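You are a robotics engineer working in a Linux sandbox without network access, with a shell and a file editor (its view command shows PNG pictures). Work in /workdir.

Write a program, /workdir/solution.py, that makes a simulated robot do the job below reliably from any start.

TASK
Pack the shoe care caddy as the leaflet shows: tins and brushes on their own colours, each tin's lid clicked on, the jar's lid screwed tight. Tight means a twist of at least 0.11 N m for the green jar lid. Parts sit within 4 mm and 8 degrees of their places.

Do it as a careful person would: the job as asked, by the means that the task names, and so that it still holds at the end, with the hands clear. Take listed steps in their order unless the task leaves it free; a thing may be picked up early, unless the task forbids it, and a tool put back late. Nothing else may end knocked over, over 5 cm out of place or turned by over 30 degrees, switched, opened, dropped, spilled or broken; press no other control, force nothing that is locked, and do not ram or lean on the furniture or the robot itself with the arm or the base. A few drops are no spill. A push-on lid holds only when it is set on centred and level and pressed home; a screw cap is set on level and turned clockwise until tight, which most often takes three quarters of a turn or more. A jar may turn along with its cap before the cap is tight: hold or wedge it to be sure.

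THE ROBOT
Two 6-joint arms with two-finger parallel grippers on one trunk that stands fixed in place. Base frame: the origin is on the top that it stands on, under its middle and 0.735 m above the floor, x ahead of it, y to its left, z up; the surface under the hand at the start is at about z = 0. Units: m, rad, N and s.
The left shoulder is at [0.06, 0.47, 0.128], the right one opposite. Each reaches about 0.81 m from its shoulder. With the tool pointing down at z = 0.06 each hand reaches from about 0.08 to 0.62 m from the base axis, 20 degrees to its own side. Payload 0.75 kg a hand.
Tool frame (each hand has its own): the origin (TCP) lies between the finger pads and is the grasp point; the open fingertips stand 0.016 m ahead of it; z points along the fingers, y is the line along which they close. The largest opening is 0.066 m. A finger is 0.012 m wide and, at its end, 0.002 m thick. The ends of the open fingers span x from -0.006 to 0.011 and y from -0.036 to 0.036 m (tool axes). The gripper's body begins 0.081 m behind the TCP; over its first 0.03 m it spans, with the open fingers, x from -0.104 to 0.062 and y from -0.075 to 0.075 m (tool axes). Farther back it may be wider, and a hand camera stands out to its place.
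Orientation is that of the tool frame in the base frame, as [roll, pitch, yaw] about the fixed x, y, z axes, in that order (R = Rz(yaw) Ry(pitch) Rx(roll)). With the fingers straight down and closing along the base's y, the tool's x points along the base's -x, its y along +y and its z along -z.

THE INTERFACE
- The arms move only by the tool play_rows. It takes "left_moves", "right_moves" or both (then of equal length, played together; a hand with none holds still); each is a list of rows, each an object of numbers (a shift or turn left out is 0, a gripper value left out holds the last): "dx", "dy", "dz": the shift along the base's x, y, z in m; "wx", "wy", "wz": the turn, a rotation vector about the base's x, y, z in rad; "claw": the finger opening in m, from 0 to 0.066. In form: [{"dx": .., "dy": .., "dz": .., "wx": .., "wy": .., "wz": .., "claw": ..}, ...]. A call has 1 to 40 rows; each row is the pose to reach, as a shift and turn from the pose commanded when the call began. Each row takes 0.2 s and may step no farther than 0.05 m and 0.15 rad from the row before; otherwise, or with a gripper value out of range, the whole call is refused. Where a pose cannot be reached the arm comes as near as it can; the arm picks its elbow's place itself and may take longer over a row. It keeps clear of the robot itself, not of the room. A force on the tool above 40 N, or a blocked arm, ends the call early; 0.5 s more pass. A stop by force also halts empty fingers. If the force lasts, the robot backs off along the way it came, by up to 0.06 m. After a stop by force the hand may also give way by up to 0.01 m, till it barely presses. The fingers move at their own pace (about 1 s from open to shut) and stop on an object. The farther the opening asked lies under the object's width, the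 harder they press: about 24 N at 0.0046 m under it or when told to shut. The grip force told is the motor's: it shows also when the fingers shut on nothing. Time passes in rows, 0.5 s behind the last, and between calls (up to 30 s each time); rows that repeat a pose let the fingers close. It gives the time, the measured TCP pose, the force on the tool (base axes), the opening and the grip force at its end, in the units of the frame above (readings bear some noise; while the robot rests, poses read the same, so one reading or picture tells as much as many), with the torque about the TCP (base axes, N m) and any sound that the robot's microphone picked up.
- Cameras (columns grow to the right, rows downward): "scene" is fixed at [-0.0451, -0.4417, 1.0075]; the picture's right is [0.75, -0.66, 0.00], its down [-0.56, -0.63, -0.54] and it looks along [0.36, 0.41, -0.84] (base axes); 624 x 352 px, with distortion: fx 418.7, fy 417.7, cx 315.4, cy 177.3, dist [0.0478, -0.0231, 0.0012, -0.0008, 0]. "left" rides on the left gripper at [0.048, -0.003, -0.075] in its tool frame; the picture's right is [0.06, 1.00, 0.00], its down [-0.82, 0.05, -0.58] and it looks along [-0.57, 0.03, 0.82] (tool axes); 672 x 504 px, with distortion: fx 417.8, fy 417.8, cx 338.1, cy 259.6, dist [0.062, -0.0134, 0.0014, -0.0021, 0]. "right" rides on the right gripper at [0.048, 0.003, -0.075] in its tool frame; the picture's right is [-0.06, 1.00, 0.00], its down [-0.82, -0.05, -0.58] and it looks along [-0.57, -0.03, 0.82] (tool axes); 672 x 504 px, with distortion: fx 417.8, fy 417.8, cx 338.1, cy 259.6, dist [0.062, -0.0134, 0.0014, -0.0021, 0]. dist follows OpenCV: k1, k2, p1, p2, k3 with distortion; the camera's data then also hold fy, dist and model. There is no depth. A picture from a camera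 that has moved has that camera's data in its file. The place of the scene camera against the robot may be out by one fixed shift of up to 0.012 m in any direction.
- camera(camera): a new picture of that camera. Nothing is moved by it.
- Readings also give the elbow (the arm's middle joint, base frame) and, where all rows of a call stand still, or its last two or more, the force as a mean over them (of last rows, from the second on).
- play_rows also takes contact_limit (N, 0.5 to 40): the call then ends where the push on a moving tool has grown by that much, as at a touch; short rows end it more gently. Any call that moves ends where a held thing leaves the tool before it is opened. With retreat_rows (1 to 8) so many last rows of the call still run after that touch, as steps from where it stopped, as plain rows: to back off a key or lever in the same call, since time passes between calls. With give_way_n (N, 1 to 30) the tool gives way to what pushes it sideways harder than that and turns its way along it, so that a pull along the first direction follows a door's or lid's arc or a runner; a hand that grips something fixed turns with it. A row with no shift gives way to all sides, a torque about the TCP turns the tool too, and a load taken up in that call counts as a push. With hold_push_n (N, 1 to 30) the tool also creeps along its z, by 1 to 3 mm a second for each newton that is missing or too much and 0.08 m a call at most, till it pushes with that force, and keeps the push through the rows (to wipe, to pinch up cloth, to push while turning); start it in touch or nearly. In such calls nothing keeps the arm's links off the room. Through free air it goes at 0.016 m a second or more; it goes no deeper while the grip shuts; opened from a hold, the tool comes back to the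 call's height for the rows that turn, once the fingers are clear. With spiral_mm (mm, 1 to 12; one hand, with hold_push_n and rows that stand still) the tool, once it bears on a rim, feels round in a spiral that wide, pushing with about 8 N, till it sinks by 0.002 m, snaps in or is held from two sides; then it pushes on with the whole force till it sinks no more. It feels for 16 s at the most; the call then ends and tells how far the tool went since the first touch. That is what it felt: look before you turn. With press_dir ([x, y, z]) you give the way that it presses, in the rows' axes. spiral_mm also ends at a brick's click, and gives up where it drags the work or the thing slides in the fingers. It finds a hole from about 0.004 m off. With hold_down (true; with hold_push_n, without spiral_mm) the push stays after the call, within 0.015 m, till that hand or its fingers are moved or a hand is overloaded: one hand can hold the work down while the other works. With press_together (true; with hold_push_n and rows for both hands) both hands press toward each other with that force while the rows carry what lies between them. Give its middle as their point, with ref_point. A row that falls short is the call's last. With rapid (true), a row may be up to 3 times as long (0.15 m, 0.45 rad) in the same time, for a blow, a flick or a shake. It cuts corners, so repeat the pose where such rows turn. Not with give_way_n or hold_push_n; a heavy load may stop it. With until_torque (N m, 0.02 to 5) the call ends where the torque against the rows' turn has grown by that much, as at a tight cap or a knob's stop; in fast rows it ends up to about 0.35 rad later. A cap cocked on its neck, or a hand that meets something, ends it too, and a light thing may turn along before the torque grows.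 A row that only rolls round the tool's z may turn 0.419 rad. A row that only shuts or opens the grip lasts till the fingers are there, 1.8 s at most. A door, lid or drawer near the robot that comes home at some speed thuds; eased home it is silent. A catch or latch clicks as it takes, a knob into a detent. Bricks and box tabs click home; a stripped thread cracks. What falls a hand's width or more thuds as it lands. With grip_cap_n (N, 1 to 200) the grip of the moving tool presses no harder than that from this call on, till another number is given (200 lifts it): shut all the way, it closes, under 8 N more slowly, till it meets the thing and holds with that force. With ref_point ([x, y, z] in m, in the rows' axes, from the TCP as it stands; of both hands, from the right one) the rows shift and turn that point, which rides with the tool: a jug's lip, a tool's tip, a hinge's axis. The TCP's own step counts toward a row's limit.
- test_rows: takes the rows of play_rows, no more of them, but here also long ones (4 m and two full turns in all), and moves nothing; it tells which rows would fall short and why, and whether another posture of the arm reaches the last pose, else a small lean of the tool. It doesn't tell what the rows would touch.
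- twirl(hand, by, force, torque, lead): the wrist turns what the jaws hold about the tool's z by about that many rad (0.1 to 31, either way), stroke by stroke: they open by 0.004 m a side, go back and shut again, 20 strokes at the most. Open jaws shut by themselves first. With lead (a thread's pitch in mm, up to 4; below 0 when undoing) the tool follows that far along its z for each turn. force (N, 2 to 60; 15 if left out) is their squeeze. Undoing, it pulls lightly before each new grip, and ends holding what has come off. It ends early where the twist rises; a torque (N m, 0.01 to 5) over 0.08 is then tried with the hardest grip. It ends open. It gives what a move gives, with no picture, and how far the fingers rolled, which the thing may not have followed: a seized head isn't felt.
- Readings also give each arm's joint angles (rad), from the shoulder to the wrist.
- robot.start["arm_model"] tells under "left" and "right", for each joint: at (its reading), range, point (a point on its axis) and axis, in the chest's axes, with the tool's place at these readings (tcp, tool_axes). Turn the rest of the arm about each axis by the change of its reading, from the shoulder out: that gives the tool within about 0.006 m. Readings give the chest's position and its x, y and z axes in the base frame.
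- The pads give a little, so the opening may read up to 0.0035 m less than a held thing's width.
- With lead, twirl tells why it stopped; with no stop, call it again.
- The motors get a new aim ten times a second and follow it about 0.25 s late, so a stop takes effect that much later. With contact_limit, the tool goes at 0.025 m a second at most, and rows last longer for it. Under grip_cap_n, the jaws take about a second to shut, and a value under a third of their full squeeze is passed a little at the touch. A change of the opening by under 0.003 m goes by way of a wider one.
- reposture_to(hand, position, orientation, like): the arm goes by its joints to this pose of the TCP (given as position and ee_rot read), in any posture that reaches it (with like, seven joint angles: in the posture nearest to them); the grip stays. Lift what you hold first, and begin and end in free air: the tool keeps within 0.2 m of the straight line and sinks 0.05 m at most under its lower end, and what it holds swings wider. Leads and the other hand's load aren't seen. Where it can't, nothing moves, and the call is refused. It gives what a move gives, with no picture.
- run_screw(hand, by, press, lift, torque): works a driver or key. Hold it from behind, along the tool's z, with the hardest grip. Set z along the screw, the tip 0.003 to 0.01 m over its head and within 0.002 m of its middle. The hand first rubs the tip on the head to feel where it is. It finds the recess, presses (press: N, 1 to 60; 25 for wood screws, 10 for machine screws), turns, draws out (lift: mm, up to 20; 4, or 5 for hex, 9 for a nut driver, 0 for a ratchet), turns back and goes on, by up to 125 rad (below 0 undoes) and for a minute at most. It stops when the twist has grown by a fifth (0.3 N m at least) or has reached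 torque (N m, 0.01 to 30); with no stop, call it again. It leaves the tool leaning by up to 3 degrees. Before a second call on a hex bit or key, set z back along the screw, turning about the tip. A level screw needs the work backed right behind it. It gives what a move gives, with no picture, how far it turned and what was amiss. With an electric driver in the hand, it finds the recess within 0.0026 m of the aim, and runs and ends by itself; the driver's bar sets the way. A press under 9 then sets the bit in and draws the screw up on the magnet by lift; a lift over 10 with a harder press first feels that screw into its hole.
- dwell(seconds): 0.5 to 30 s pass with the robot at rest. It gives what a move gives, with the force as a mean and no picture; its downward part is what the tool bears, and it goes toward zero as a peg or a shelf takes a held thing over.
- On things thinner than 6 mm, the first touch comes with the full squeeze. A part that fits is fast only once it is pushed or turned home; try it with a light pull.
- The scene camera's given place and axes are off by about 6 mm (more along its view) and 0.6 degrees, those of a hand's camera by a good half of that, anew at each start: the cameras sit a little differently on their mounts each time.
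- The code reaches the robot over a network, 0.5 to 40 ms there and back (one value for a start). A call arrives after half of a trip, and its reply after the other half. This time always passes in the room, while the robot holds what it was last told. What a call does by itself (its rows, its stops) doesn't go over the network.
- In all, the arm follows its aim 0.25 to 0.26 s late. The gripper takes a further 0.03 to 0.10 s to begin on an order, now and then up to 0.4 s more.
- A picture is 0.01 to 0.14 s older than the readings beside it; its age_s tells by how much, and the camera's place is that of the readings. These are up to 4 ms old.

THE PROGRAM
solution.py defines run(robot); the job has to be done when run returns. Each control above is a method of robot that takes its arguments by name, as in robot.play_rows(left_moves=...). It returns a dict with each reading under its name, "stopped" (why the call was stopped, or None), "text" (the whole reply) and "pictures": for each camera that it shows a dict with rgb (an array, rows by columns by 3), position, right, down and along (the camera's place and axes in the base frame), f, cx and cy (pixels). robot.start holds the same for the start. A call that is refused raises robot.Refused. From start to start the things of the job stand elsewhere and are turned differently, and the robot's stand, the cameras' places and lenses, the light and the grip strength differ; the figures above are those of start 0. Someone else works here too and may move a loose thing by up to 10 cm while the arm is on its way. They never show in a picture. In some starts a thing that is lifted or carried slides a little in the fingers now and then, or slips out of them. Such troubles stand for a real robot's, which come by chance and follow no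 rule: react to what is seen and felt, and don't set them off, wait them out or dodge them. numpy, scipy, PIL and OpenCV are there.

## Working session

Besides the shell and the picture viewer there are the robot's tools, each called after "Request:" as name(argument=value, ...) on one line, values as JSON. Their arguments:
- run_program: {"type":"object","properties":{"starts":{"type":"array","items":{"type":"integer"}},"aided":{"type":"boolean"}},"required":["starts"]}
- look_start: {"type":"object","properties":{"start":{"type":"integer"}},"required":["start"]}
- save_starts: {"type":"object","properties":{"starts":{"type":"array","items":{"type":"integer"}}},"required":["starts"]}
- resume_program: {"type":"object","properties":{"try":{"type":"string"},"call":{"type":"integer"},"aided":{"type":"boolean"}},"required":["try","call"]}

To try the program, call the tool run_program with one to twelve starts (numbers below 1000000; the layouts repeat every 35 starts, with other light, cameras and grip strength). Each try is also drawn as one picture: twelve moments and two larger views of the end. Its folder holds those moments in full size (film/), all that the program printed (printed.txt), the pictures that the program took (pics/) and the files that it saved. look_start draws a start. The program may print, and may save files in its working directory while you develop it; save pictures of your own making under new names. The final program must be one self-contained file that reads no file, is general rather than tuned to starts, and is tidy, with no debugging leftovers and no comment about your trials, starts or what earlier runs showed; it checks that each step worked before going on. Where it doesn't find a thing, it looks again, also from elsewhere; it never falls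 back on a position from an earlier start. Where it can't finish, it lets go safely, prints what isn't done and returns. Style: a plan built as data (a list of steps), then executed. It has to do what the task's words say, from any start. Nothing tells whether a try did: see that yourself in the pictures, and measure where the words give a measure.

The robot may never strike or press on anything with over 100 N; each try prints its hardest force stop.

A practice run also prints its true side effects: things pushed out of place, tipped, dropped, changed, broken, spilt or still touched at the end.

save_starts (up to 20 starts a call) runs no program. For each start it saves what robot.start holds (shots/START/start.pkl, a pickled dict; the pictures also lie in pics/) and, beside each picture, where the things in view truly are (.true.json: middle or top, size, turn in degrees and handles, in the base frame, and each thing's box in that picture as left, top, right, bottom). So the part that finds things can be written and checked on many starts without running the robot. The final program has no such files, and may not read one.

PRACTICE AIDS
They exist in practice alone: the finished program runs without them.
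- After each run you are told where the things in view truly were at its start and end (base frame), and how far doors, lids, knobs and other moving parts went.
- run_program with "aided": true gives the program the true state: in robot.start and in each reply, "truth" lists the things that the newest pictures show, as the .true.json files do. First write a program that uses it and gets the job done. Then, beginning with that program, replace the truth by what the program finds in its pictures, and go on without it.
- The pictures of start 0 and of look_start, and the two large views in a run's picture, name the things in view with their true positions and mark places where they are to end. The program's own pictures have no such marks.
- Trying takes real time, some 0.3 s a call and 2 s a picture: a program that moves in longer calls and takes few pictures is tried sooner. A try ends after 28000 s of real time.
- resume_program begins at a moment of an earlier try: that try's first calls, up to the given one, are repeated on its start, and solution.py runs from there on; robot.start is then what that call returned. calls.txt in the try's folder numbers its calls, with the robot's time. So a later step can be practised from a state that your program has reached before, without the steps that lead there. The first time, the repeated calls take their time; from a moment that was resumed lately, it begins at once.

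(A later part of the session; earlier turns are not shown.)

```bash
cd /workdir && cat src/e_vision.py src/f_find.py
```

```text
# ---------------------------------------------------------------- pictures

SWELL = 0.5


def spread(shift, turn):
    """Covariance of a pose that is in doubt by these amounts."""
    return np.diag(np.r_[np.broadcast_to(shift, 3), np.broadcast_to(turn, 3)] ** 2.0)


def picture_pose(picture):
    axes = np.array([picture['right'], picture['down'], picture['along']]).T
    return pose(picture['position'], spin(unspin(axes)))


class View:
    """A picture without lens distortion, the pose of its camera and the pixels that the hand leaves free."""

    def __init__(self, picture, eye):
        self.focus = np.array([picture['f'], picture.get('fy', picture['f'])])
        self.centre = np.array([picture['cx'], picture['cy']])
        self.size = np.array(picture['rgb'].shape[1::-1])
        lens = np.vstack([np.c_[np.diag(self.focus), self.centre], Z])
        maps = cv2.initUndistortRectifyMap(lens, np.array(picture.get('dist', [0] * 5), float), None, lens,
                                           tuple(self.size), cv2.CV_32FC1)
        self.rgb = cv2.remap(picture['rgb'], *maps, cv2.INTER_CUBIC, borderMode=cv2.BORDER_REPLICATE)
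        self.free = np.all([(part > 3) & (part < end - 4) for part, end in zip(maps, self.size)], 0)
        self.eye = eye

    def silhouette(self, points):
        return cv2.convexHull(np.rint(np.clip(self.project(points)[0], -9000, 9000)).astype(np.int32))

    def block(self, bodies):
        """Takes convex bodies, given by their corners, out of the free pixels."""
        mask = np.zeros(self.free.shape, np.uint8)
        for corners in bodies:
            cv2.fillConvexPoly(mask, self.silhouette(corners), 1)
        self.free &= cv2.dilate(mask, np.ones((15, 15), np.uint8)) == 0

    def first_gain(self):
        """The factors that make the lighter pixels look like the table."""
        pixels = self.rgb[self.free][::7].astype(float)
        low, high = np.percentile(pixels.sum(1), [82, 95])
        return 0.96 * np.array(PAINTS['table'][0]) / np.median(pixels[(pixels.sum(1) >= low) & (pixels.sum(1) <= high)], 0)

    def read_colours(self, gain):
        """Sorts the pixels, four at a time, by colour; until told better, bare table is expected everywhere."""
        self.colours = cv2.resize(self.rgb, None, fx=0.5, fy=0.5, interpolation=cv2.INTER_AREA)
        self.cells, self.usable = colour_cells(self.colours * np.float32(gain)), self.free[::2, ::2]
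        self.ground = LOG_GROUNDS[0][self.cells]
        self.depth = np.full(self.cells.shape, np.inf, np.float32)

    def layer(self, shape, frame):
        """The paint and the depth that a shape would show in each colour cell."""
        paints, depths = np.zeros(self.cells.shape, int), np.full(self.cells.shape, np.inf, np.float32)
        for part in shape.parts:
            pixels, depth = self.project(carry(frame, part.corners))
            low, high = (pixels.min(0), pixels.max(0) + 2) if depth.min() > 5 * MM else (0 * self.size, self.size)
            (left, top), (right, bottom) = (np.clip([low, high], 0, self.size) / 2).astype(int)
            if depth.max() < 0.02 or left == right or top == bottom:
                continue
            box, normals = np.s_[top:bottom, left:right], part.planes[:, :3] @ axes_of(frame).T
            heights = part.planes[:, 3] + normals @ (at(self.eye) - at(frame))
            rays = self.rays(2 * np.mgrid[left:right, top:bottom].T + 0.5).reshape(-1, 3)
            rates = np.float32(normals / -heights[:, None]) @ np.float32(rays.T)
            enter, leave = rates[heights > 0].min(0, initial=1e3), rates[heights < 0].max(0, initial=1e-3)
            hits = np.where(enter > leave, 1 / np.maximum(enter, 1e-3), np.inf).reshape(bottom - top, -1)
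            paints[box][hits < depths[box]] = part.paint
            depths[box] = np.minimum(depths[box], hits)
        return paints, depths

    def expect(self, shape, frame):
        """Enters a shape into what the picture is expected to show."""
        paints, depths = self.layer(shape, frame)
        front = depths < self.depth
        self.depth[front], self.ground[front] = depths[front], LOG_GROUNDS[paints[front], self.cells[front]]
        return paints, front

    def furnish(self, bodies, searching):
        """Enters the furniture. In a search, the table may also have any colour that is common on it, as from a sheen."""
        table = np.zeros(self.cells.shape, bool)
        for shape, frame in bodies:
            table[self.expect(shape, frame)[1]] = shape is TABLE
        if searching:
            common = colour_chances(self.cells[table & self.usable], self.usable.sum())
            self.ground[table] = np.log(np.exp(self.ground[table]) + 0.7 * common[self.cells[table]])

    def project(self, points):
        local = (points - at(self.eye)) @ axes_of(self.eye)
        return local[..., :2] / np.maximum(local[..., 2:], 5 * MM) * self.focus + self.centre, local[..., 2]

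    def rays(self, pixels):
        flat = (pixels - self.centre) / self.focus
        return np.concatenate([flat, np.ones_like(flat[..., :1])], -1) @ axes_of(self.eye).T

    def shows(self, points):
        pixels, depth = self.project(points)
        cells = np.clip(np.rint(pixels), 0, self.size - 1).astype(int)
        inside = ((pixels > 3) & (pixels < self.size - 4)).all(-1) & (depth > 0.02)
        return inside & self.free[cells[..., 1], cells[..., 0]]

    def contour(self, shape, frame, others=()):
        """Visible edge points of a shape: places, pixels, normals in the picture, pixel lengths, signs of outward."""
        rows = shape.outline(carry(inverse(frame), at(self.eye)[None])[0])
        points = carry(frame, rows[:, :3])
        keep = self.shows(points)
        for other, place in others:
            back = inverse(place)
            keep[keep] = ~other.hides(carry(back, points[keep]), carry(back, at(self.eye)[None])[0], 0.3 * MM)
        points, rows = points[keep], rows[keep]
        pixels = self.project(points)[0]
        step, out = (self.project(points + way @ axes_of(frame).T * 1e-4)[0] - pixels
                     for way in (rows[:, 3:6], rows[:, 6:9] + rows[:, 9:12]))
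        normals = unit(step[:, ::-1] * [1, -1])
        return points, pixels, normals, size(step) * rows[:, 12] / 1e-4, rows[:, 13] * np.sign((normals * out).sum(1))

    def nearest_edges(self, pixels, normals, reach):
        """How far along its normal each pixel finds an edge; nan where there is none."""
        steps = np.arange(-reach - 1.5, reach + 1.6, 0.5)
        spots = (pixels[:, None] + normals[:, None] * steps[:, None]).astype(np.float32)
        profile = sum(cv2.remap(self.rgb, spots + side * np.float32(normals[:, None, ::-1] * [1, -1]), None,
                                cv2.INTER_LINEAR).astype(np.float32) for side in (-1, 0, 1)) / 3
        profile = cv2.GaussianBlur(profile, (7, 1), 1.2)
        slope, steps = size(profile[:, 4:] - profile[:, :-4]) / 2, steps[3:-3]
        before, here, after = slope[:, :-2], slope[:, 1:-1], slope[:, 2:]
        peaks = (here > before) & (here >= after) & (here > 3)
        merit = peaks * np.minimum(here, 14) * np.exp(-1.6 * (steps / reach) ** 2)
        pick = np.arange(len(pixels)), merit.argmax(1)
        fine = 0.25 * (before - after)[pick] / np.minimum((before - 2 * here + after)[pick], -1e-6)
        return np.where(merit[pick] > 0, steps[pick[1]] + fine, np.nan)

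    def slopes(self, points, normals, pivot):
        """How many pixels edge points move along their normals under a twist about the pivot."""
        local = (points - at(self.eye)) @ axes_of(self.eye)
        flat = normals * self.focus / local[:, 2:]
        push = np.c_[flat, -(flat * local[:, :2]).sum(1) / local[:, 2]] @ axes_of(self.eye).T
        return np.c_[push, np.cross(points - pivot, push)]


def turned(frame, twist, pivot):
    return shifted(pose(axes=spin(twist[..., 3:])) @ shifted(frame, -pivot), pivot + twist[..., :3])


def fit_edges(views, shape, frame, doubt, others=(), pivot=None, reaches=(5, 3, 2, 2)):
    """Moves a shape until its edges lie on those of the pictures, as far as doubt allows.

    Light on its rims may make a thing look a little fatter or slimmer; that is fitted as a seventh unknown.
    Returns the pose, what the pictures alone know of it (an information matrix) and the share of edges found.
    """
    pivot = carry(frame, shape.middle[None])[0] if pivot is None else pivot
    prior, total, known, share = block_diag(np.linalg.inv(doubt), SWELL ** -2), np.zeros(7), np.zeros((7, 7)), 0.0
    for reach in reaches:
        rows = []
        for view in views:
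            points, pixels, normals, lengths, outward = view.contour(shape, turned(frame, total[:6], pivot), others)
            if len(points) > 7:
                rows.append(np.c_[view.nearest_edges(pixels, normals, reach) - total[6] * outward, lengths,
                                  view.slopes(points, normals, pivot + total[:3]), outward])
        if not rows:
            break
        rows, step = np.vstack(rows), np.zeros(7)
        found, gaps, lengths, slopes = np.isfinite(rows[:, 0]), np.nan_to_num(rows[:, 0]), rows[:, 1], rows[:, 2:]
        for scale in reach * np.array([0.6, 0.3, 0.2]):
            weights = found * np.minimum(lengths / 8, 1) / (scale ** 2 + (gaps - slopes @ step) ** 2)
            known = slopes.T @ (slopes * weights[:, None]) / 3
            step = np.linalg.solve(known + prior, slopes.T @ (weights * gaps) / 3 - prior @ total)
        total = total + step
        share = lengths @ (found & (np.abs(gaps - slopes @ step) < 1)) / lengths.sum()
    return turned(frame, total[:6], pivot), known[:6, :6], share


# ---------------------------------------------------------------- colours

CELLS = (14, 32, 32)


def colour_cells(rgb):
    """Index of each colour in a table over lightness and two hues."""
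    logs = np.log(np.minimum(rgb, 260) + np.float32(12))
    hues = np.arcsinh((logs[..., ::2] - logs[..., 1:2]) / 0.15) * 5.5 + 16
    light = np.clip((logs.mean(-1) - 2.9) * 5, 0, 13).astype(np.int32)
    hues = np.clip(hues, 0, 31).astype(np.int32)
    return (light * 32 + hues[..., 0]) * 32 + hues[..., 1]


def colour_chances(cells, total):
    counts = np.bincount(cells.ravel(), minlength=np.prod(CELLS)).reshape(CELLS)
    return gaussian_filter(counts / total, 0.6, mode='nearest').ravel().astype(np.float32)


def paint_chances(colour, light, shade, gloss, tint, count=40000):
    """How a paint may look, in light and shadow and with white glints on it."""
    dice = np.random.default_rng(0)
    dim = dice.normal(0, light, (count, 1)) - shade * dice.exponential(1, (count, 1)) ** 1.5
    lit = (colour * np.exp(dim + dice.normal(0, tint, (count, 3)))) ** 2.2
    glint = gloss * dice.exponential(1, (count, 1)) ** 3 * np.array(GLINT) ** 2.2
    return colour_chances(colour_cells(np.abs((lit + glint) ** (1 / 2.2) + dice.normal(0, 1.5, (count, 3)))), count)


CHANCES = np.array([paint_chances(*paint) for paint in PAINTS.values()])
LOG_CHANCES = np.log(CHANCES + 0.03 * CHANCES[0] + 1e-5)
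TELLING = np.array([0.2 if name in ('white', 'grey') else 1.0 for name in PAINTS])
LOG_GROUNDS = np.log(CHANCES + 0.05 * CHANCES[0] + 0.3 * CHANCES[3:].mean(0) + 1e-5)
LOG_GROUNDS[0] = LOG_GROUNDS[[list(PAINTS).index(name) for name in ('any', 'table', 'white', 'black', 'soot')]].max(0)


def colour_match(view, shape, frames, count=160):
    """For each pose: by how much the cells it covers favour the shape over what else is expected, and their number."""
    pick = slice(0, None, len(shape.skin) // count + 1)
    local = (inverse(view.eye) @ frames).astype(np.float32)
    x, y, z = np.tensordot(local[:, :3], np.float32(np.c_[shape.skin[pick], np.ones(len(shape.skin))[pick]].T), 1) \
        .swapaxes(0, 1)
    depth = np.maximum(z, 0.01)
    facing = at(inverse(local)) @ shape.normals[pick].T - (shape.skin * shape.normals)[pick].sum(1)
    column, row = ((side / depth * np.float32(view.focus[i] / 2) + np.float32(view.centre[i] / 2 + 0.25))
                   .clip(0, view.size[i] // 2 - 1).astype(np.int32) for i, side in enumerate((x, y)))
    index = row * view.cells.shape[1] + column
    odds = np.clip(LOG_CHANCES[shape.paints[pick], view.cells.take(index)] - view.ground.take(index), -2, 3)
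    shown = view.usable.take(index) & (depth < view.depth.take(index) + 6 * MM) & (facing > 0)
    areas = shown * facing / depth ** 3 * (TELLING[shape.paints[pick]] * pick.step
                                           * (0.75 * shape.spacing * view.focus[0]) ** 2)
    return np.array([(odds * areas).sum(1), areas.sum(1)])


def colour_odds(view, shape, frame):
    """Like colour_match for one pose, but exact."""
    paints, depths = view.layer(shape, frame)
    front = (depths < view.depth) & view.usable
    odds, weights = LOG_CHANCES[paints[front], view.cells[front]] - view.ground[front], TELLING[paints[front]]
    return np.array([np.clip(odds, -2, 3) @ weights, weights.sum()])


def contrast(view, grid):
    """How patterned a flat patch looks, given as a grid of points 1 mm apart; None if too little of it shows."""
    points = grid.reshape(-1, 3)
    (pixels, depth), shown = view.project(points), view.shows(points)
    column, row = (pixels[shown] / 2).astype(int).T
    shown[shown] = depth[shown] < view.depth[row, column] + 3 * MM
    if shown.mean() < 0.5:
        return None
    grey = cv2.GaussianBlur(cv2.cvtColor(view.rgb, cv2.COLOR_RGB2GRAY).astype(np.float32), (0, 0), max(0.5, 0.17 / depth.mean()))
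    light = np.log(cv2.remap(grey, np.float32(pixels).reshape(len(grid), -1, 2), None, cv2.INTER_LINEAR) + 25)
    return np.percentile(np.abs(light - cv2.GaussianBlur(light, (0, 0), 2.5)).ravel()[shown], 75)


def pattern_merit(views, shape, frame):
    """Above 0 if a thing's pattern shows on the face where it should; below 0 if the thing seems to be the wrong way up."""
    length, width, patterned = shape.pattern
    for side in np.sign(frame[2, 2]) * np.array([1, -1]):
        grid = carry(frame, np.mgrid[-length:length + 1, -width:width + 1, :1].T[0] * MM + (side > 0) * shape.high[2] * Z)
        values = [contrast(view, grid) for view in views if unit(at(view.eye) - grid.mean((0, 1))) @ frame[:3, 2] * side > 0.6]
        values = [value for value in values if value is not None]
        if values and not 0.02 < np.median(values) < 0.03:
            busy = np.median(values) >= 0.03
            return 0.2 * busy if busy == (side == patterned) else -0.5
    return 0.0


def climb(merit, frame, doubt, pivot, rounds=8, count=300):
    """The pose of most merit within the doubt: draws poses, and narrows down on the best ones."""
    dice, mean, cloud = np.random.default_rng(0), np.zeros(6), doubt
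    prior, best = np.linalg.inv(doubt), (-np.inf, frame)
    for _ in range(rounds):
        twists = np.vstack([mean, mean + dice.normal(size=(count, 6)) @ np.linalg.cholesky(cloud).T])
        frames = turned(frame, twists, pivot)
        merits = np.where(((twists @ prior) * twists).sum(1) < 30, merit(frames), -np.inf)
        order = np.argsort(-merits)[:count // 10]
        best = max(best, (merits[order[0]], frames[order[0]]), key=lambda entry: entry[0])
        steps = twists[order] - mean
        mean, cloud = mean + steps.mean(0), 0.8 * steps.T @ steps / len(steps) + 0.15 * cloud
    return best
# ---------------------------------------------------------------- finding things

LEVEL = spread([3 * MM, 3 * MM, 0.2 * MM], [0.003, 0.003, 0.1])
CLOSE = (14, 10, 7, 5, 3, 2)


def floor_at(points, bodies=()):
    """Height of the table, the mat, the caddy or the top of one of these bodies under points."""
    floor = np.zeros(points.shape[:-1])
    for part in CADDY.solids:
        low, high = part.corners.min(0), part.corners.max(0)
        floor = np.maximum(floor, high[2] * ((points > low) & (points < high))[..., :2].all(-1))
    for shape, frame in bodies:
        corners = carry(frame, shape.corners)
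        low, high = corners.min(0), corners.max(0)
        over = ((points > low) & (points < high))[..., :2].all(-1) & (high[2] > floor) & (high[2] < 0.07)
        over[over] = shape.height(carry(inverse(frame), points[over] * [1, 1, 0] + (high[2] - 4 * MM) * Z)) < 0
        floor[over] = high[2]
    return floor


def guesses(views, kind, bodies, count=2500):
    """Poses in which a thing would rest on the floor and put one of its paints on a pixel that asks for it."""
    dice, shape = np.random.default_rng(len(views)), kind.shape
    paints = np.unique(shape.paints)
    wants = np.array([[(cv2.blur(np.clip(LOG_CHANCES[paint, view.cells] - view.ground, -3, 3), (3, 3)) - 1).clip(0)
                       * view.usable * (view.depth < 0.6) for paint in paints] for view in views])
    if not wants.any():
        return np.zeros((0, 4, 4))
    sums = np.cumsum(wants / (wants.sum((0, 2, 3), keepdims=True) + 100), dtype=float)
    seen, paint, row, column = np.unravel_index(np.searchsorted(sums, dice.random(count) * sums[-1]), wants.shape)
    axes = about(Z, dice.random(count) * 2 * np.pi) @ dice.choice(kind.rests, count)
    spots, rays = np.zeros((2, count, 3))
    for index, one in enumerate(paints):
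        spots[paint == index] = dice.choice(shape.skin[shape.paints == one], (paint == index).sum())
    for index, view in enumerate(views):
        rays[seen == index] = view.rays(2.0 * np.c_[column, row][seen == index])
    spots, eyes = np.einsum('nij,nj->ni', axes, spots), np.array([at(view.eye) for view in views])[seen]
    heights, floor = spots[:, 2] - (axes[:, 2] @ shape.corners.T).min(1), MAT_TOP
    perched = dice.random(count) < 0.25 * bool(bodies)
    floor = np.where(perched, 0.04, floor)
    for _ in range(3):
        places = eyes + rays * ((floor + heights - eyes[:, 2]) / np.minimum(rays[:, 2], -0.05))[:, None] - spots
        floor = np.where(perched, *(floor_at(places + axes @ shape.middle, some) for some in (bodies, ())))
    return pose(places, axes)[(np.abs(places[:, :2]) < [0.39, 0.6]).all(1)]


def facing(views, shape, frame, most=6):
    """The views that show a thing best."""
    points = carry(frame, shape.skin[::len(shape.skin) // 20])
    worth = np.array([view.shows(points).mean() / size(at(view.eye) - at(frame)) for view in views])
    return [views[index] for index in np.argsort(-worth)[:most] if worth[index] > 0.5]


def laid_flat(kind, frame):
    """The nearest pose in which a thing rests level on the floor, and which of its rests that is."""
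    ups = kind.lows @ axes_of(frame).T
    nearest = ups[:, 2].argmax()
    up = ups[nearest]
    if kind.turns == ROUND:
        rests = kind.rests[:, 2, 2]
        level = rests[np.abs(rests - frame[2, 2]).argmin()]
        up = unit(Z - frame[2, 2] * frame[:3, 2]) * np.sqrt(1 - level ** 2) + level * frame[:3, 2]
    middle = carry(frame, kind.shape.middle[None])[0]
    flat = turned(frame, np.r_[0, 0, 0, np.cross(up, Z)], middle)
    return shifted(flat, (floor_at(middle) - carry(flat, kind.shape.corners)[:, 2].min()) * Z)


def tipped(shape, frame, bodies):
    """The pose that a thing takes when it tips off an edge under it; None if it would stay level."""
    tilts = np.multiply.outer(np.arange(0, 26) * DEG, [X, Y, -X, -Y]).reshape(-1, 3)
    frames = turned(frame, np.c_[0 * tilts, tilts], carry(frame, shape.middle[None])[0])
    points = carry(frames, shape.edges[:, :3])
    rises = (floor_at(points, bodies) - points[..., 2]).max(1)
    best = (rises - 3 * MM * size(tilts)).argmin()
    return shifted(frames[best], rises[best] * Z) if size(tilts[best]) > 2.5 * DEG else None


class Sighting:
    """A pose fitted to the edges in pictures, and how well edges and colours bear it out."""

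    def __init__(self, views, shape, frame, doubt, others, reaches=(7, 5, 3, 2, 2), pivot=None):
        self.views = views
        self.frame, self.known, self.share = fit_edges(views, shape, frame, doubt, others, pivot, reaches)
        odds, self.cells = sum(colour_odds(view, shape, self.frame) for view in views)
        self.odds = odds / (self.cells + 30)
        self.pattern = pattern_merit(views, shape, self.frame) if shape.pattern else 0.0
        self.merit = self.share + 0.2 * min(self.odds, 5 * self.share) + self.pattern


def sight(views, kind, frame, others, spot=0.01, turn=0.4):
    """Fits a thing by its colours and then by its edges: level, tipped off an edge or, failing that, anyhow."""
    def fitted(frame, shift, tilt, turn):
        frame = climb(lambda frames: sum(colour_match(view, shape, frames, 150)[0] for view in views),
                      frame, spread(shift, [tilt, tilt, turn]), carry(frame, shape.middle[None])[0], 7, 120)[1]
        return Sighting(views, shape, frame, spread(np.minimum(shift, 3 * MM), [tilt, tilt, 0.1]), others)

    shape = kind.shape
    tries = [fitted(frame, [spot, spot, 1e-4], 1e-3, turn)]
    frame = tipped(shape, tries[0].frame, others[2:])
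    if frame is not None:
        tries.append(fitted(frame, [3 * MM, 3 * MM, MM], 0.03, 0.1))
    best = max(tries, key=lambda sighting: sighting.merit)
    if best.share < 0.75:
        tries.append(fitted(best.frame, [4 * MM] * 3, 0.12, 0.15))
        tries[-1].merit -= 0.1
        tries.append(Sighting(views, shape, laid_flat(kind, tries[-1].frame), LEVEL, others))
    return max(tries, key=lambda sighting: sighting.merit)


def sightings(views, kind, others, count):
    """The likeliest few places and ways for a thing to lie."""
    def rate(frames):
        odds, cells = sum(colour_match(view, shape, frames, 60) for view in views)
        return odds / (cells + 5e4 * shape.reach ** 2)

    def apart(frames, frame):
        ends = np.outer([0, shape.high[2]], Z)
        return size(carry(frames, ends) - carry(frame, ends)).max(-1) > 0.02

    shape, dice, seeds = kind.shape, np.random.default_rng(1), []
    if not views:
        return []
    frames = guesses(views, kind, others[2:])
    for other, place in others:
        frames = frames[other.height(carry(inverse(place) @ frames, shape.middle[None])[:, 0]) > 0]
    merits = rate(frames) if len(frames) else np.zeros(1)
    while len(seeds) < 5 * count and merits.max() != 0 and np.isfinite(merits).any():
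        seeds.append(frames[merits.argmax()])
        merits[~apart(frames, seeds[-1])] = -np.inf
    if not seeds:
        return []
    seeds = np.array(seeds)
    for reach in (1, 0.6, 0.3):
        twists = dice.normal(size=(len(seeds), 40, 6)) * [0.008, 0.008, 0, 0, 0, 0.4] * reach
        twists[:, 0] = 0
        frames = turned(seeds[:, None], twists, carry(seeds, shape.middle[None]))
        merits = rate(frames.reshape(-1, 4, 4)).reshape(len(seeds), -1)
        seeds, merits = frames[np.arange(len(seeds)), merits.argmax(1)], merits.max(1)
    found = []
    while sum(1 if sighting.share > 0.2 else 0.3 for sighting in found) < count and merits.max() > 0.1:
        frame = seeds[merits.argmax()]
        merits[~apart(seeds, frame)] = 0
        best = facing(views, shape, frame)
        if best:
            found.append(sight(best, kind, frame, others, 0.005, 0.2))
    if found and kind.flip is not None:
        best = max(found, key=lambda sighting: sighting.merit)
        found.append(sight(best.views, kind, best.frame @ kind.flip, others, 0.003, 0.1))
    for sighting in found:
        sighting.merit -= 0.1 * (sighting.frame[2, 2] < 0.9)
    return found


def sightings_near(views, shape, frame, others):
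    """Fits of a thing in any attitude near a pose, such as askew in a pocket."""
    views, found = facing(views, shape, frame), []
    for reach in (0.1, 0.5, 1) if views else ():
        best = climb(lambda frames: sum(colour_match(view, shape, frames, 200)[0] for view in views), frame,
                     spread(0.015 * reach, 0.35 * reach), carry(frame, shape.middle[None])[0], 12, 200)[1]
        found.append(Sighting(views, shape, best, spread(3 * MM, 0.06), others))
        found[-1].merit -= 0.1
    return found


def follow_up(views, shape, frame, doubt, wide, others, pivot):
    """Fits a thing in close views near where it was; if that leaves doubt, also where its colours are, or slid lengthwise."""
    def better(start):
        again = Sighting(views, shape, start, doubt, others, CLOSE, pivot)
        return again if again.merit > seen.merit + 0.05 else seen

    seen = Sighting(views, shape, frame, doubt, others, CLOSE, pivot)
    if seen.share < 0.75:
        seen = better(climb(lambda frames: sum(colour_match(view, shape, frames, 500)[0] for view in views),
                            frame, wide, pivot, 10)[1])
    if seen.share < 0.92:
        slides = pose(np.outer(np.arange(-7, 8) * 0.1 * shape.reach, np.eye(3)[(shape.high - shape.low).argmax()]))
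        seen = better(max(seen.frame @ slides, key=lambda frame: sum(colour_odds(view, shape, frame)[0] for view in views)))
    return seen


def matched_gain(views):
    """The factors that bring one camera's colours of table, mat and caddy to those of their paints."""
    samples = {'table': [], 'mat': [], 'wood': []}
    for view in views:
        view.depth[:] = np.inf
        shown = np.zeros(view.cells.shape, int)
        for shape in (TABLE, LEAFLET, CADDY):
            paints, front = view.expect(shape, np.eye(4))
            shown[front] = paints[front]
        for name, colours in samples.items():
            colours.append(view.colours[(shown == list(PAINTS).index(name)) & view.usable & (view.depth < 0.55)][::7])
    return np.exp(np.mean([np.log(0.935 * np.array(PAINTS[name][0]) / np.median(np.vstack(colours), 0))
                           for name, colours in samples.items()], 0))
```

```bash
cd /workdir && cat src/g_cell.py
```

```text
# ---------------------------------------------------------------- the work cell

# Sights for the right hand, mirrored for the left: x and y of the aim (mm), distance (m), heading and tilt (degrees).
SURVEY = [(0, 0, 0.38, 20, 30), (0, 0, 0.33, 90, 30), (0, -80, 0.3, -20, 25), (0, -50, 0.3, 50, 50),
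          (-120, -100, 0.3, 130, 25), (0, -200, 0.36, -70, 25), (130, -50, 0.3, 60, 25), (-110, -400, 0.37, 0, 10),
          (170, -400, 0.36, 0, 25), (-90, -420, 0.36, -115, 30), (-200, -120, 0.34, 40, 5), (120, -370, 0.33, -60, 20)]
SWEEP = [(x, y, 0.28, heading, 20) for x, heading in ((-280, 120), (-120, -90), (60, -40), (240, 0))
         for y in (-70, -260, -450) if x < 200 or y < -100]


class Cell:
    """The two arms, what is known of the room around them, and moving and looking in it."""

    def __init__(self, robot):
        self.robot = robot
        self.arms = [Arm(robot, side) for side in ('left', 'right')]
        self.things = parts_list()
        self.tried, self.shunned, self.landmark = [], [], CADDY

    def other(self, arm):
        return self.arms[arm is self.arms[0]]

    def furniture(self):
        feet = [arm.model.base * [1, 1, 0] for arm in self.arms]
        return [(shape, np.eye(4)) for shape in (TABLE, WALLS, LEAFLET, CADDY)] \
            + [(POLE, pose(np.mean(feet, 0) - 0.06 * X))] + [(PEDESTAL, pose(foot)) for foot in feet]

    def standing(self, without=None):
        return [(thing.shape, thing.frame) for thing in self.things if thing.frame is not None and thing is not without]

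    def screens(self, without=None):
        """What may hide a thing."""
        return [(LEAFLET, np.eye(4)), (CADDY, pose(-0.5 * MM * Z))] + self.standing(without)

    def missing(self):
        return [thing for thing in self.things if thing.frame is None and all(arm.held is not thing for arm in self.arms)]

    def fog(self):
        """The room in which loose things may stand unknown: round where they were seen or, if missing, anywhere."""
        loose = [thing for thing in self.things[1:] if thing.frame is not None and not thing.packed]
        bodies = [carry(thing.frame, thing.shape.corners) for thing in loose]
        return [(HAZE, pose(np.r_[body.mean(0)[:2], np.ptp(body[:, 2]) + MAT_TOP])) for body in bodies] \
            + [(FOG, pose((thing.shape.high[2] + MAT_TOP) * Z)) for thing in self.missing()]

    # ------------------------------------------------------------ moving

    def gaps(self, arm, q, hand, without=None, extra=(), parked=False):
        """Room left at each posture: to each body, to the other arm and to the robot's guard."""
        centres, radii = body_balls(arm, q, hand)
        other = self.other(arm)
        other_centres, other_radii = body_balls(other, other.rest if parked else other.q, hand_balls(WIDE))
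        return np.c_[gaps_to(self.furniture() + self.standing(without) + list(extra), centres, radii),
                     gap_between(centres, radii, other_centres[0], other_radii), guard_gap(q, hand)]

    def escape(self, arm, q, hand, dice):
        """Short steps from a posture that gain room first and height next, picked from random ones."""
        way = [q]
        for _ in range(9):
            steps = way[-1] + 0.02 * unit(dice.normal(size=(150, 6))) / LEVERS
            merit = 4 * self.gaps(arm, steps, hand).min(1) + at(arm.tool(steps))[:, 2] - 0.02 * strain(arm, steps)
            way.append(steps[merit.argmax()])
        return way

    def detours(self, arm, start, goal):
        """Postures between two others in which the held thing hangs low, here and there."""
        tools = arm.tool(np.linspace(start, goal, 5)[1:-1])
        tools = shifted(tools, -np.outer(foot_height(arm, tools), Z))
        shifts = np.array([[x, y, z] for x in (-0.24, -0.16, -0.08, 0) for y in (-0.07, 0, 0.07) for z in (0.06, 0.09, 0.13)])
        q = arm.solve(shifted(tools[:, None], shifts)).reshape(-1, 6)
        return q[np.isfinite(strain(arm, q))]

    def route(self, arm, goal, hand):
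        """A clear way by the joints to a posture: up, across above the fog, and down; None if there is none."""
        start, dice, fog = arm.q, np.random.default_rng(0), self.fog()
        needed = np.minimum(self.gaps(arm, [start, goal], hand) - 2 * MM, 0.02)

        def clear(path, high=False):
            past = np.minimum(stride(path[:, None], np.array([start, goal])), 0.1)
            least = np.minimum((needed + 0.15 * np.maximum(past - 0.02, 0)[..., None]).min(1), margin)
            above = gaps_to(fog if high else [], *body_balls(arm, path, hand)) > 0.01
            return above.all(1) & (self.gaps(arm, path, hand) >= least).all(1)

        def ways_out(q):
            tool = arm.tool(q)
            ways = [[q], [q, q - [0, 0.2, 0, 0, 0, 0]], [q, q - [0, 0.3, 0.25, 0, 0, 0]]]
            ways += [[q, *arm.line(tool, shifted(tool, rise * Z), 0.05)] for rise in (0.02, 0.04, 0.06, 0.08, 0.1, 0.15)]
            if margin < 0.018:
                way = self.escape(arm, q, hand, dice)
                ways += [way[:3], way[:5], way[:7], way]
            ways += [way + [end] for way in ways[::2] for end in (np.r_[q[0], arm.rest[1:]], arm.rest)]
            return [way for way in ways if np.isfinite(strain(arm, np.array(way[1:]).reshape(-1, 6))).all()
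                    and clear(through([q] + way, 0.01)).all()]

        for margin in (0.018, 0.015, 0.01, 0.005):
            ups, downs = ways_out(start), ways_out(goal)
            stops = np.array([way[-1] for way in ups + downs]).reshape(-1, 6)
            if arm.held and len(detours := self.detours(arm, start, goal)):
                stops = np.vstack([stops, detours[clear(detours, True)][:60]])
            # A graph of the stops, the start and the goal, whose runs are checked only once they lie on the best way.
            efforts, checked = np.pad(effort(arm, stops[:, None], stops), (0, 2)), set()
            for index, way in enumerate(ups + downs):
                link = (-2, index) if index < len(ups) else (index, -1)
                efforts[link] = effort(arm, np.array(way), np.array(way[1:] + way[-1:])).sum()
            direct = np.zeros(efforts.shape, bool)
            direct[:len(ups), len(ups):len(ups + downs)] = direct[-2] = direct[:, -1] = True
            while order := cheapest(efforts * (direct | (len(checked) < 400))):
                for link in set(zip(order, order[1:])) - checked:
                    across = through(stops[list(link)], 0.012)
                    checked.add(link)
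                    efforts[link] *= all(clear(part, len(across) > 3).all() for part in (across[::4], across))
                if all(efforts[link] for link in zip(order, order[1:])):
                    return through([*ups[order[0]], *stops[order], *downs[order[-1] - len(ups)][::-1]], 0.03)
        return None

    def hand(self, arm, opening=None):
        """Balls round the gripper and what it holds."""
        hand, thing = hand_balls(arm.opening if opening is None else opening), arm.held
        if thing is None:
            return hand
        points = carry(arm.grip, thing.shape.edges[::len(thing.shape.edges) // 80 + 1, :3])
        return np.vstack([hand, np.c_[points, np.full(len(points), MM)]])

    def travel(self, arm, goal, claw=None):
        path = self.route(arm, goal, self.hand(arm, max(claw or 0, arm.opening))) if np.isfinite(goal).all() else None
        if path is None:
            raise Trouble('no clear way')
        arm.drift = np.eye(4)
        stopped = arm.follow(path, claw=claw)
        if stopped:
            raise Trouble(stopped)

    def glide(self, arm, tool, step=6 * MM, **options):
        """Moves the tool along a straight line, as far as the arm reaches."""
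        path = arm.line(arm.tool(), tool, step)
        path = path[np.logical_and.accumulate(np.isfinite(path).all(1))]
        stopped = len(path) and arm.follow(path, **options)
        if stopped:
            raise Trouble(stopped)

    def park(self, arm):
        if not arm.parked:
            self.travel(arm, arm.rest)

    # ------------------------------------------------------------ looking

    def vantage(self, arm, target, distance, heading, tilt):
        """A free posture from which the hand camera sees the target about as wished; None if there is none."""
        grid = np.mgrid[-9:9, -2:3, -1:3].reshape(3, -1).T
        headings, tilts = (heading + 20 * grid[:, 0]) * DEG, (tilt + 10 * grid[:, 1]) * DEG
        ray = axes_of(arm.model.mount) @ unit([0, -0.12, 1])
        axes = tool_axes(headings, tilts - np.arctan2(-ray[0], ray[2]))
        offsets = at(arm.model.mount) + np.outer(distance + 0.04 * grid[:, 2], ray)
        q = arm.solve(pose(target - np.einsum('nij,nj->ni', axes, offsets), axes))
        cost = strain(arm, q) + grid ** 2 @ [0.25, 0.3, 0.3]
        order = np.argsort(cost)[:max(np.isfinite(cost).sum(), 1)]
        extra = self.fog() if self.missing() else []
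        free = order[self.gaps(arm, np.nan_to_num(q[order]), hand_balls(WIDE), extra=extra).min(1) > 0.02]
        return q[free[0]] if len(free) and np.isfinite(cost[free[0]]) else None

    def snap(self, arm):
        """Takes a picture, and learns from the caddy in it where the camera is."""
        picture = arm.ask('camera', camera=arm.side)['pictures'][arm.side]
        expected, doubt = arm.model.expect(arm.q)
        view = View(picture, expected)
        tool = expected @ inverse(arm.model.mount)
        other = self.other(arm)
        view.block(fingers(tool, arm.opening) + (fingers(other.tool(), other.opening) if other.held else []))
        if arm.gain is None:
            arm.gain = view.first_gain()
        view.read_colours(arm.gain)
        slopes = view.slopes(np.tile(view.rays(view.centre) * 0.3 + at(expected), (2, 1)), np.eye(2), at(expected))
        blur = np.sqrt(np.trace(slopes @ doubt @ slopes.T))
        others = self.standing() + ([(arm.held.shape, tool @ arm.grip)] if arm.held else [])
        coarse = blur > 4 and self.landmark is CADDY
        for attempt in range(4 if coarse else 1):
            frame = np.eye(4)
            if coarse:
                frame = climb(lambda frames: colour_match(view, CADDY, frames, 1500)[0], frame, doubt * (1 + attempt),
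                              at(expected), 12, 200)[1]
            frame, known, share = fit_edges([view], self.landmark, frame, 2 * doubt + spread(0.4 * MM, 0.002), others,
                                            at(expected), (12, 8, 8, 5, 3, 2, 2)[int(blur < 2):])
            if share > (0.75 if coarse else 0.6):
                view.eye = inverse(frame) @ expected
                arm.model.learn(arm.q, view.eye, known)
                break
        view.arm, view.share = arm, share
        arm.drift = view.eye @ inverse(arm.model.expect(arm.q)[0])
        return view

    def touched(self):
        """A touch may slide the caddy on its mat, so from now on the mat is no guide to it."""
        self.landmark = BARE_CADDY
        for arm in self.arms:
            arm.model.loosen()

    def look(self, arm, without=None):
        """A view with all known things but one entered; those that have plainly left their place are given up."""
        view = self.snap(arm)
        searching = not (arm.held or without)
        view.furnish(self.furniture(), searching)
        known = [thing for thing in self.things if thing.frame is not None and thing is not without]
        for thing in sorted(known, key=lambda thing: size(at(thing.frame) - at(view.eye))):
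            odds, cells = colour_odds(view, thing.shape, thing.frame)
            if searching and not thing.packed and cells > 1.5e5 * thing.shape.reach ** 2 and odds < -0.8 * cells:
                thing.lose()
            else:
                view.expect(thing.shape, thing.frame)
        return view

    def visit(self, arm, *sight):
        """Takes a hand's camera to a sight (target, distance, heading, tilt); returns whether that could be done."""
        q = self.vantage(arm, *sight)
        if q is None or self.route(arm, q, hand_balls(WIDE)) is None:
            return False
        self.travel(arm, q, WIDE)
        return True

    def inspect(self, sights):
        """Views from these sights, each led by its arm, as far as they can be had."""
        views = []
        for arm, *sight in sights:
            self.park(self.other(arm))
            if self.visit(arm, *sight):
                views.append(self.look(arm))
        return views

    def tour(self, sights):
        return self.inspect([(arm, np.array([x, y * side, 30]) * MM, distance, heading * side, tilt)
                             for arm, side in zip(self.arms, (-1, 1)) for x, y, distance, heading, tilt in sights])

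    def around(self, place, distance, turns):
        """Views of a place from several sides, by the nearer arm."""
        arm = min(self.arms, key=lambda arm: size(place - arm.model.base))
        heading = np.arctan2(*(place - arm.model.base)[1::-1]) / DEG
        return self.inspect([(arm, place, distance, heading + turn, 25) for turn in turns])

    def survey(self):
        """Gets to know both arms and their cameras' colours, and takes first views of the whole table."""
        views = self.tour(SURVEY)
        for arm in self.arms:
            own = [view for view in views if view.arm is arm]
            if len(arm.model.sights) < 4:
                raise Trouble('the caddy is not in sight')
            arm.gain = matched_gain(own)
            for view in own:
                view.read_colours(arm.gain)
                view.furnish(self.furniture(), True)
        return views

    def recognise(self, views, least, count):
        """Enters the missing things that the views bear out; returns the best doubtful sighting of each kind."""
        found = [(sighting, kind) for kind in dict.fromkeys(thing.kind for thing in self.missing())
                 for sighting in sightings(views, kind, self.screens(), count)]
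        found += [(sighting, thing.kind) for thing in self.missing() if thing.last_seen is not None
                  for frame in (thing.last_seen, thing.home)[:1 + (size(at(thing.last_seen) - at(thing.home)) > 5 * MM)]
                  for sighting in sightings_near(views, thing.shape, frame, self.screens())]
        doubtful = {}
        for sighting, kind in sorted(found, key=lambda entry: -entry[0].merit):
            thing = next((thing for thing in self.missing() if thing.kind is kind), None)
            odds = sum(colour_odds(view, kind.shape, sighting.frame)[0] for view in sighting.views) / (sighting.cells + 30)
            middle = carry(sighting.frame, kind.shape.middle[None])[0]
            if thing is None or odds < sighting.odds - 0.4 * abs(sighting.odds) - 0.01 or middle[2] < floor_at(middle) - 8 * MM:
                continue
            if sighting.merit < least:
                doubtful.setdefault(kind, sighting)
                continue
            thing.frame = sighting.frame
            for view in views:
                view.expect(thing.shape, thing.frame)
        return [sighting for kind, sighting in doubtful.items() if any(thing.kind is kind for thing in self.missing())]

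    def locate(self, wanted, views=()):
        """Looks for missing things: where they last were, then all over the table, closer at each hint."""
        views = list(views)
        hints = [thing.last_seen for thing in wanted if thing.frame is None and thing.last_seen is not None]
        tours = [lambda: [view for hint in hints for view in self.around(at(hint) * [1, 1, 0], 0.3, (-50, 50))],
                 lambda: self.tour(SWEEP), lambda: self.tour(SURVEY)]
        for tour in tours:
            if all(thing.frame is not None for thing in wanted):
                return
            views += tour()
            self.recognise(views, 1.05, 3)
            for sighting in self.recognise(views, 0.9, 4):
                if sighting.merit > 0.4:
                    views += self.around(at(sighting.frame), 0.24, (-60, 40))
            self.recognise(views, 0.6 if tour is tours[-1] else 0.75, 6)
```

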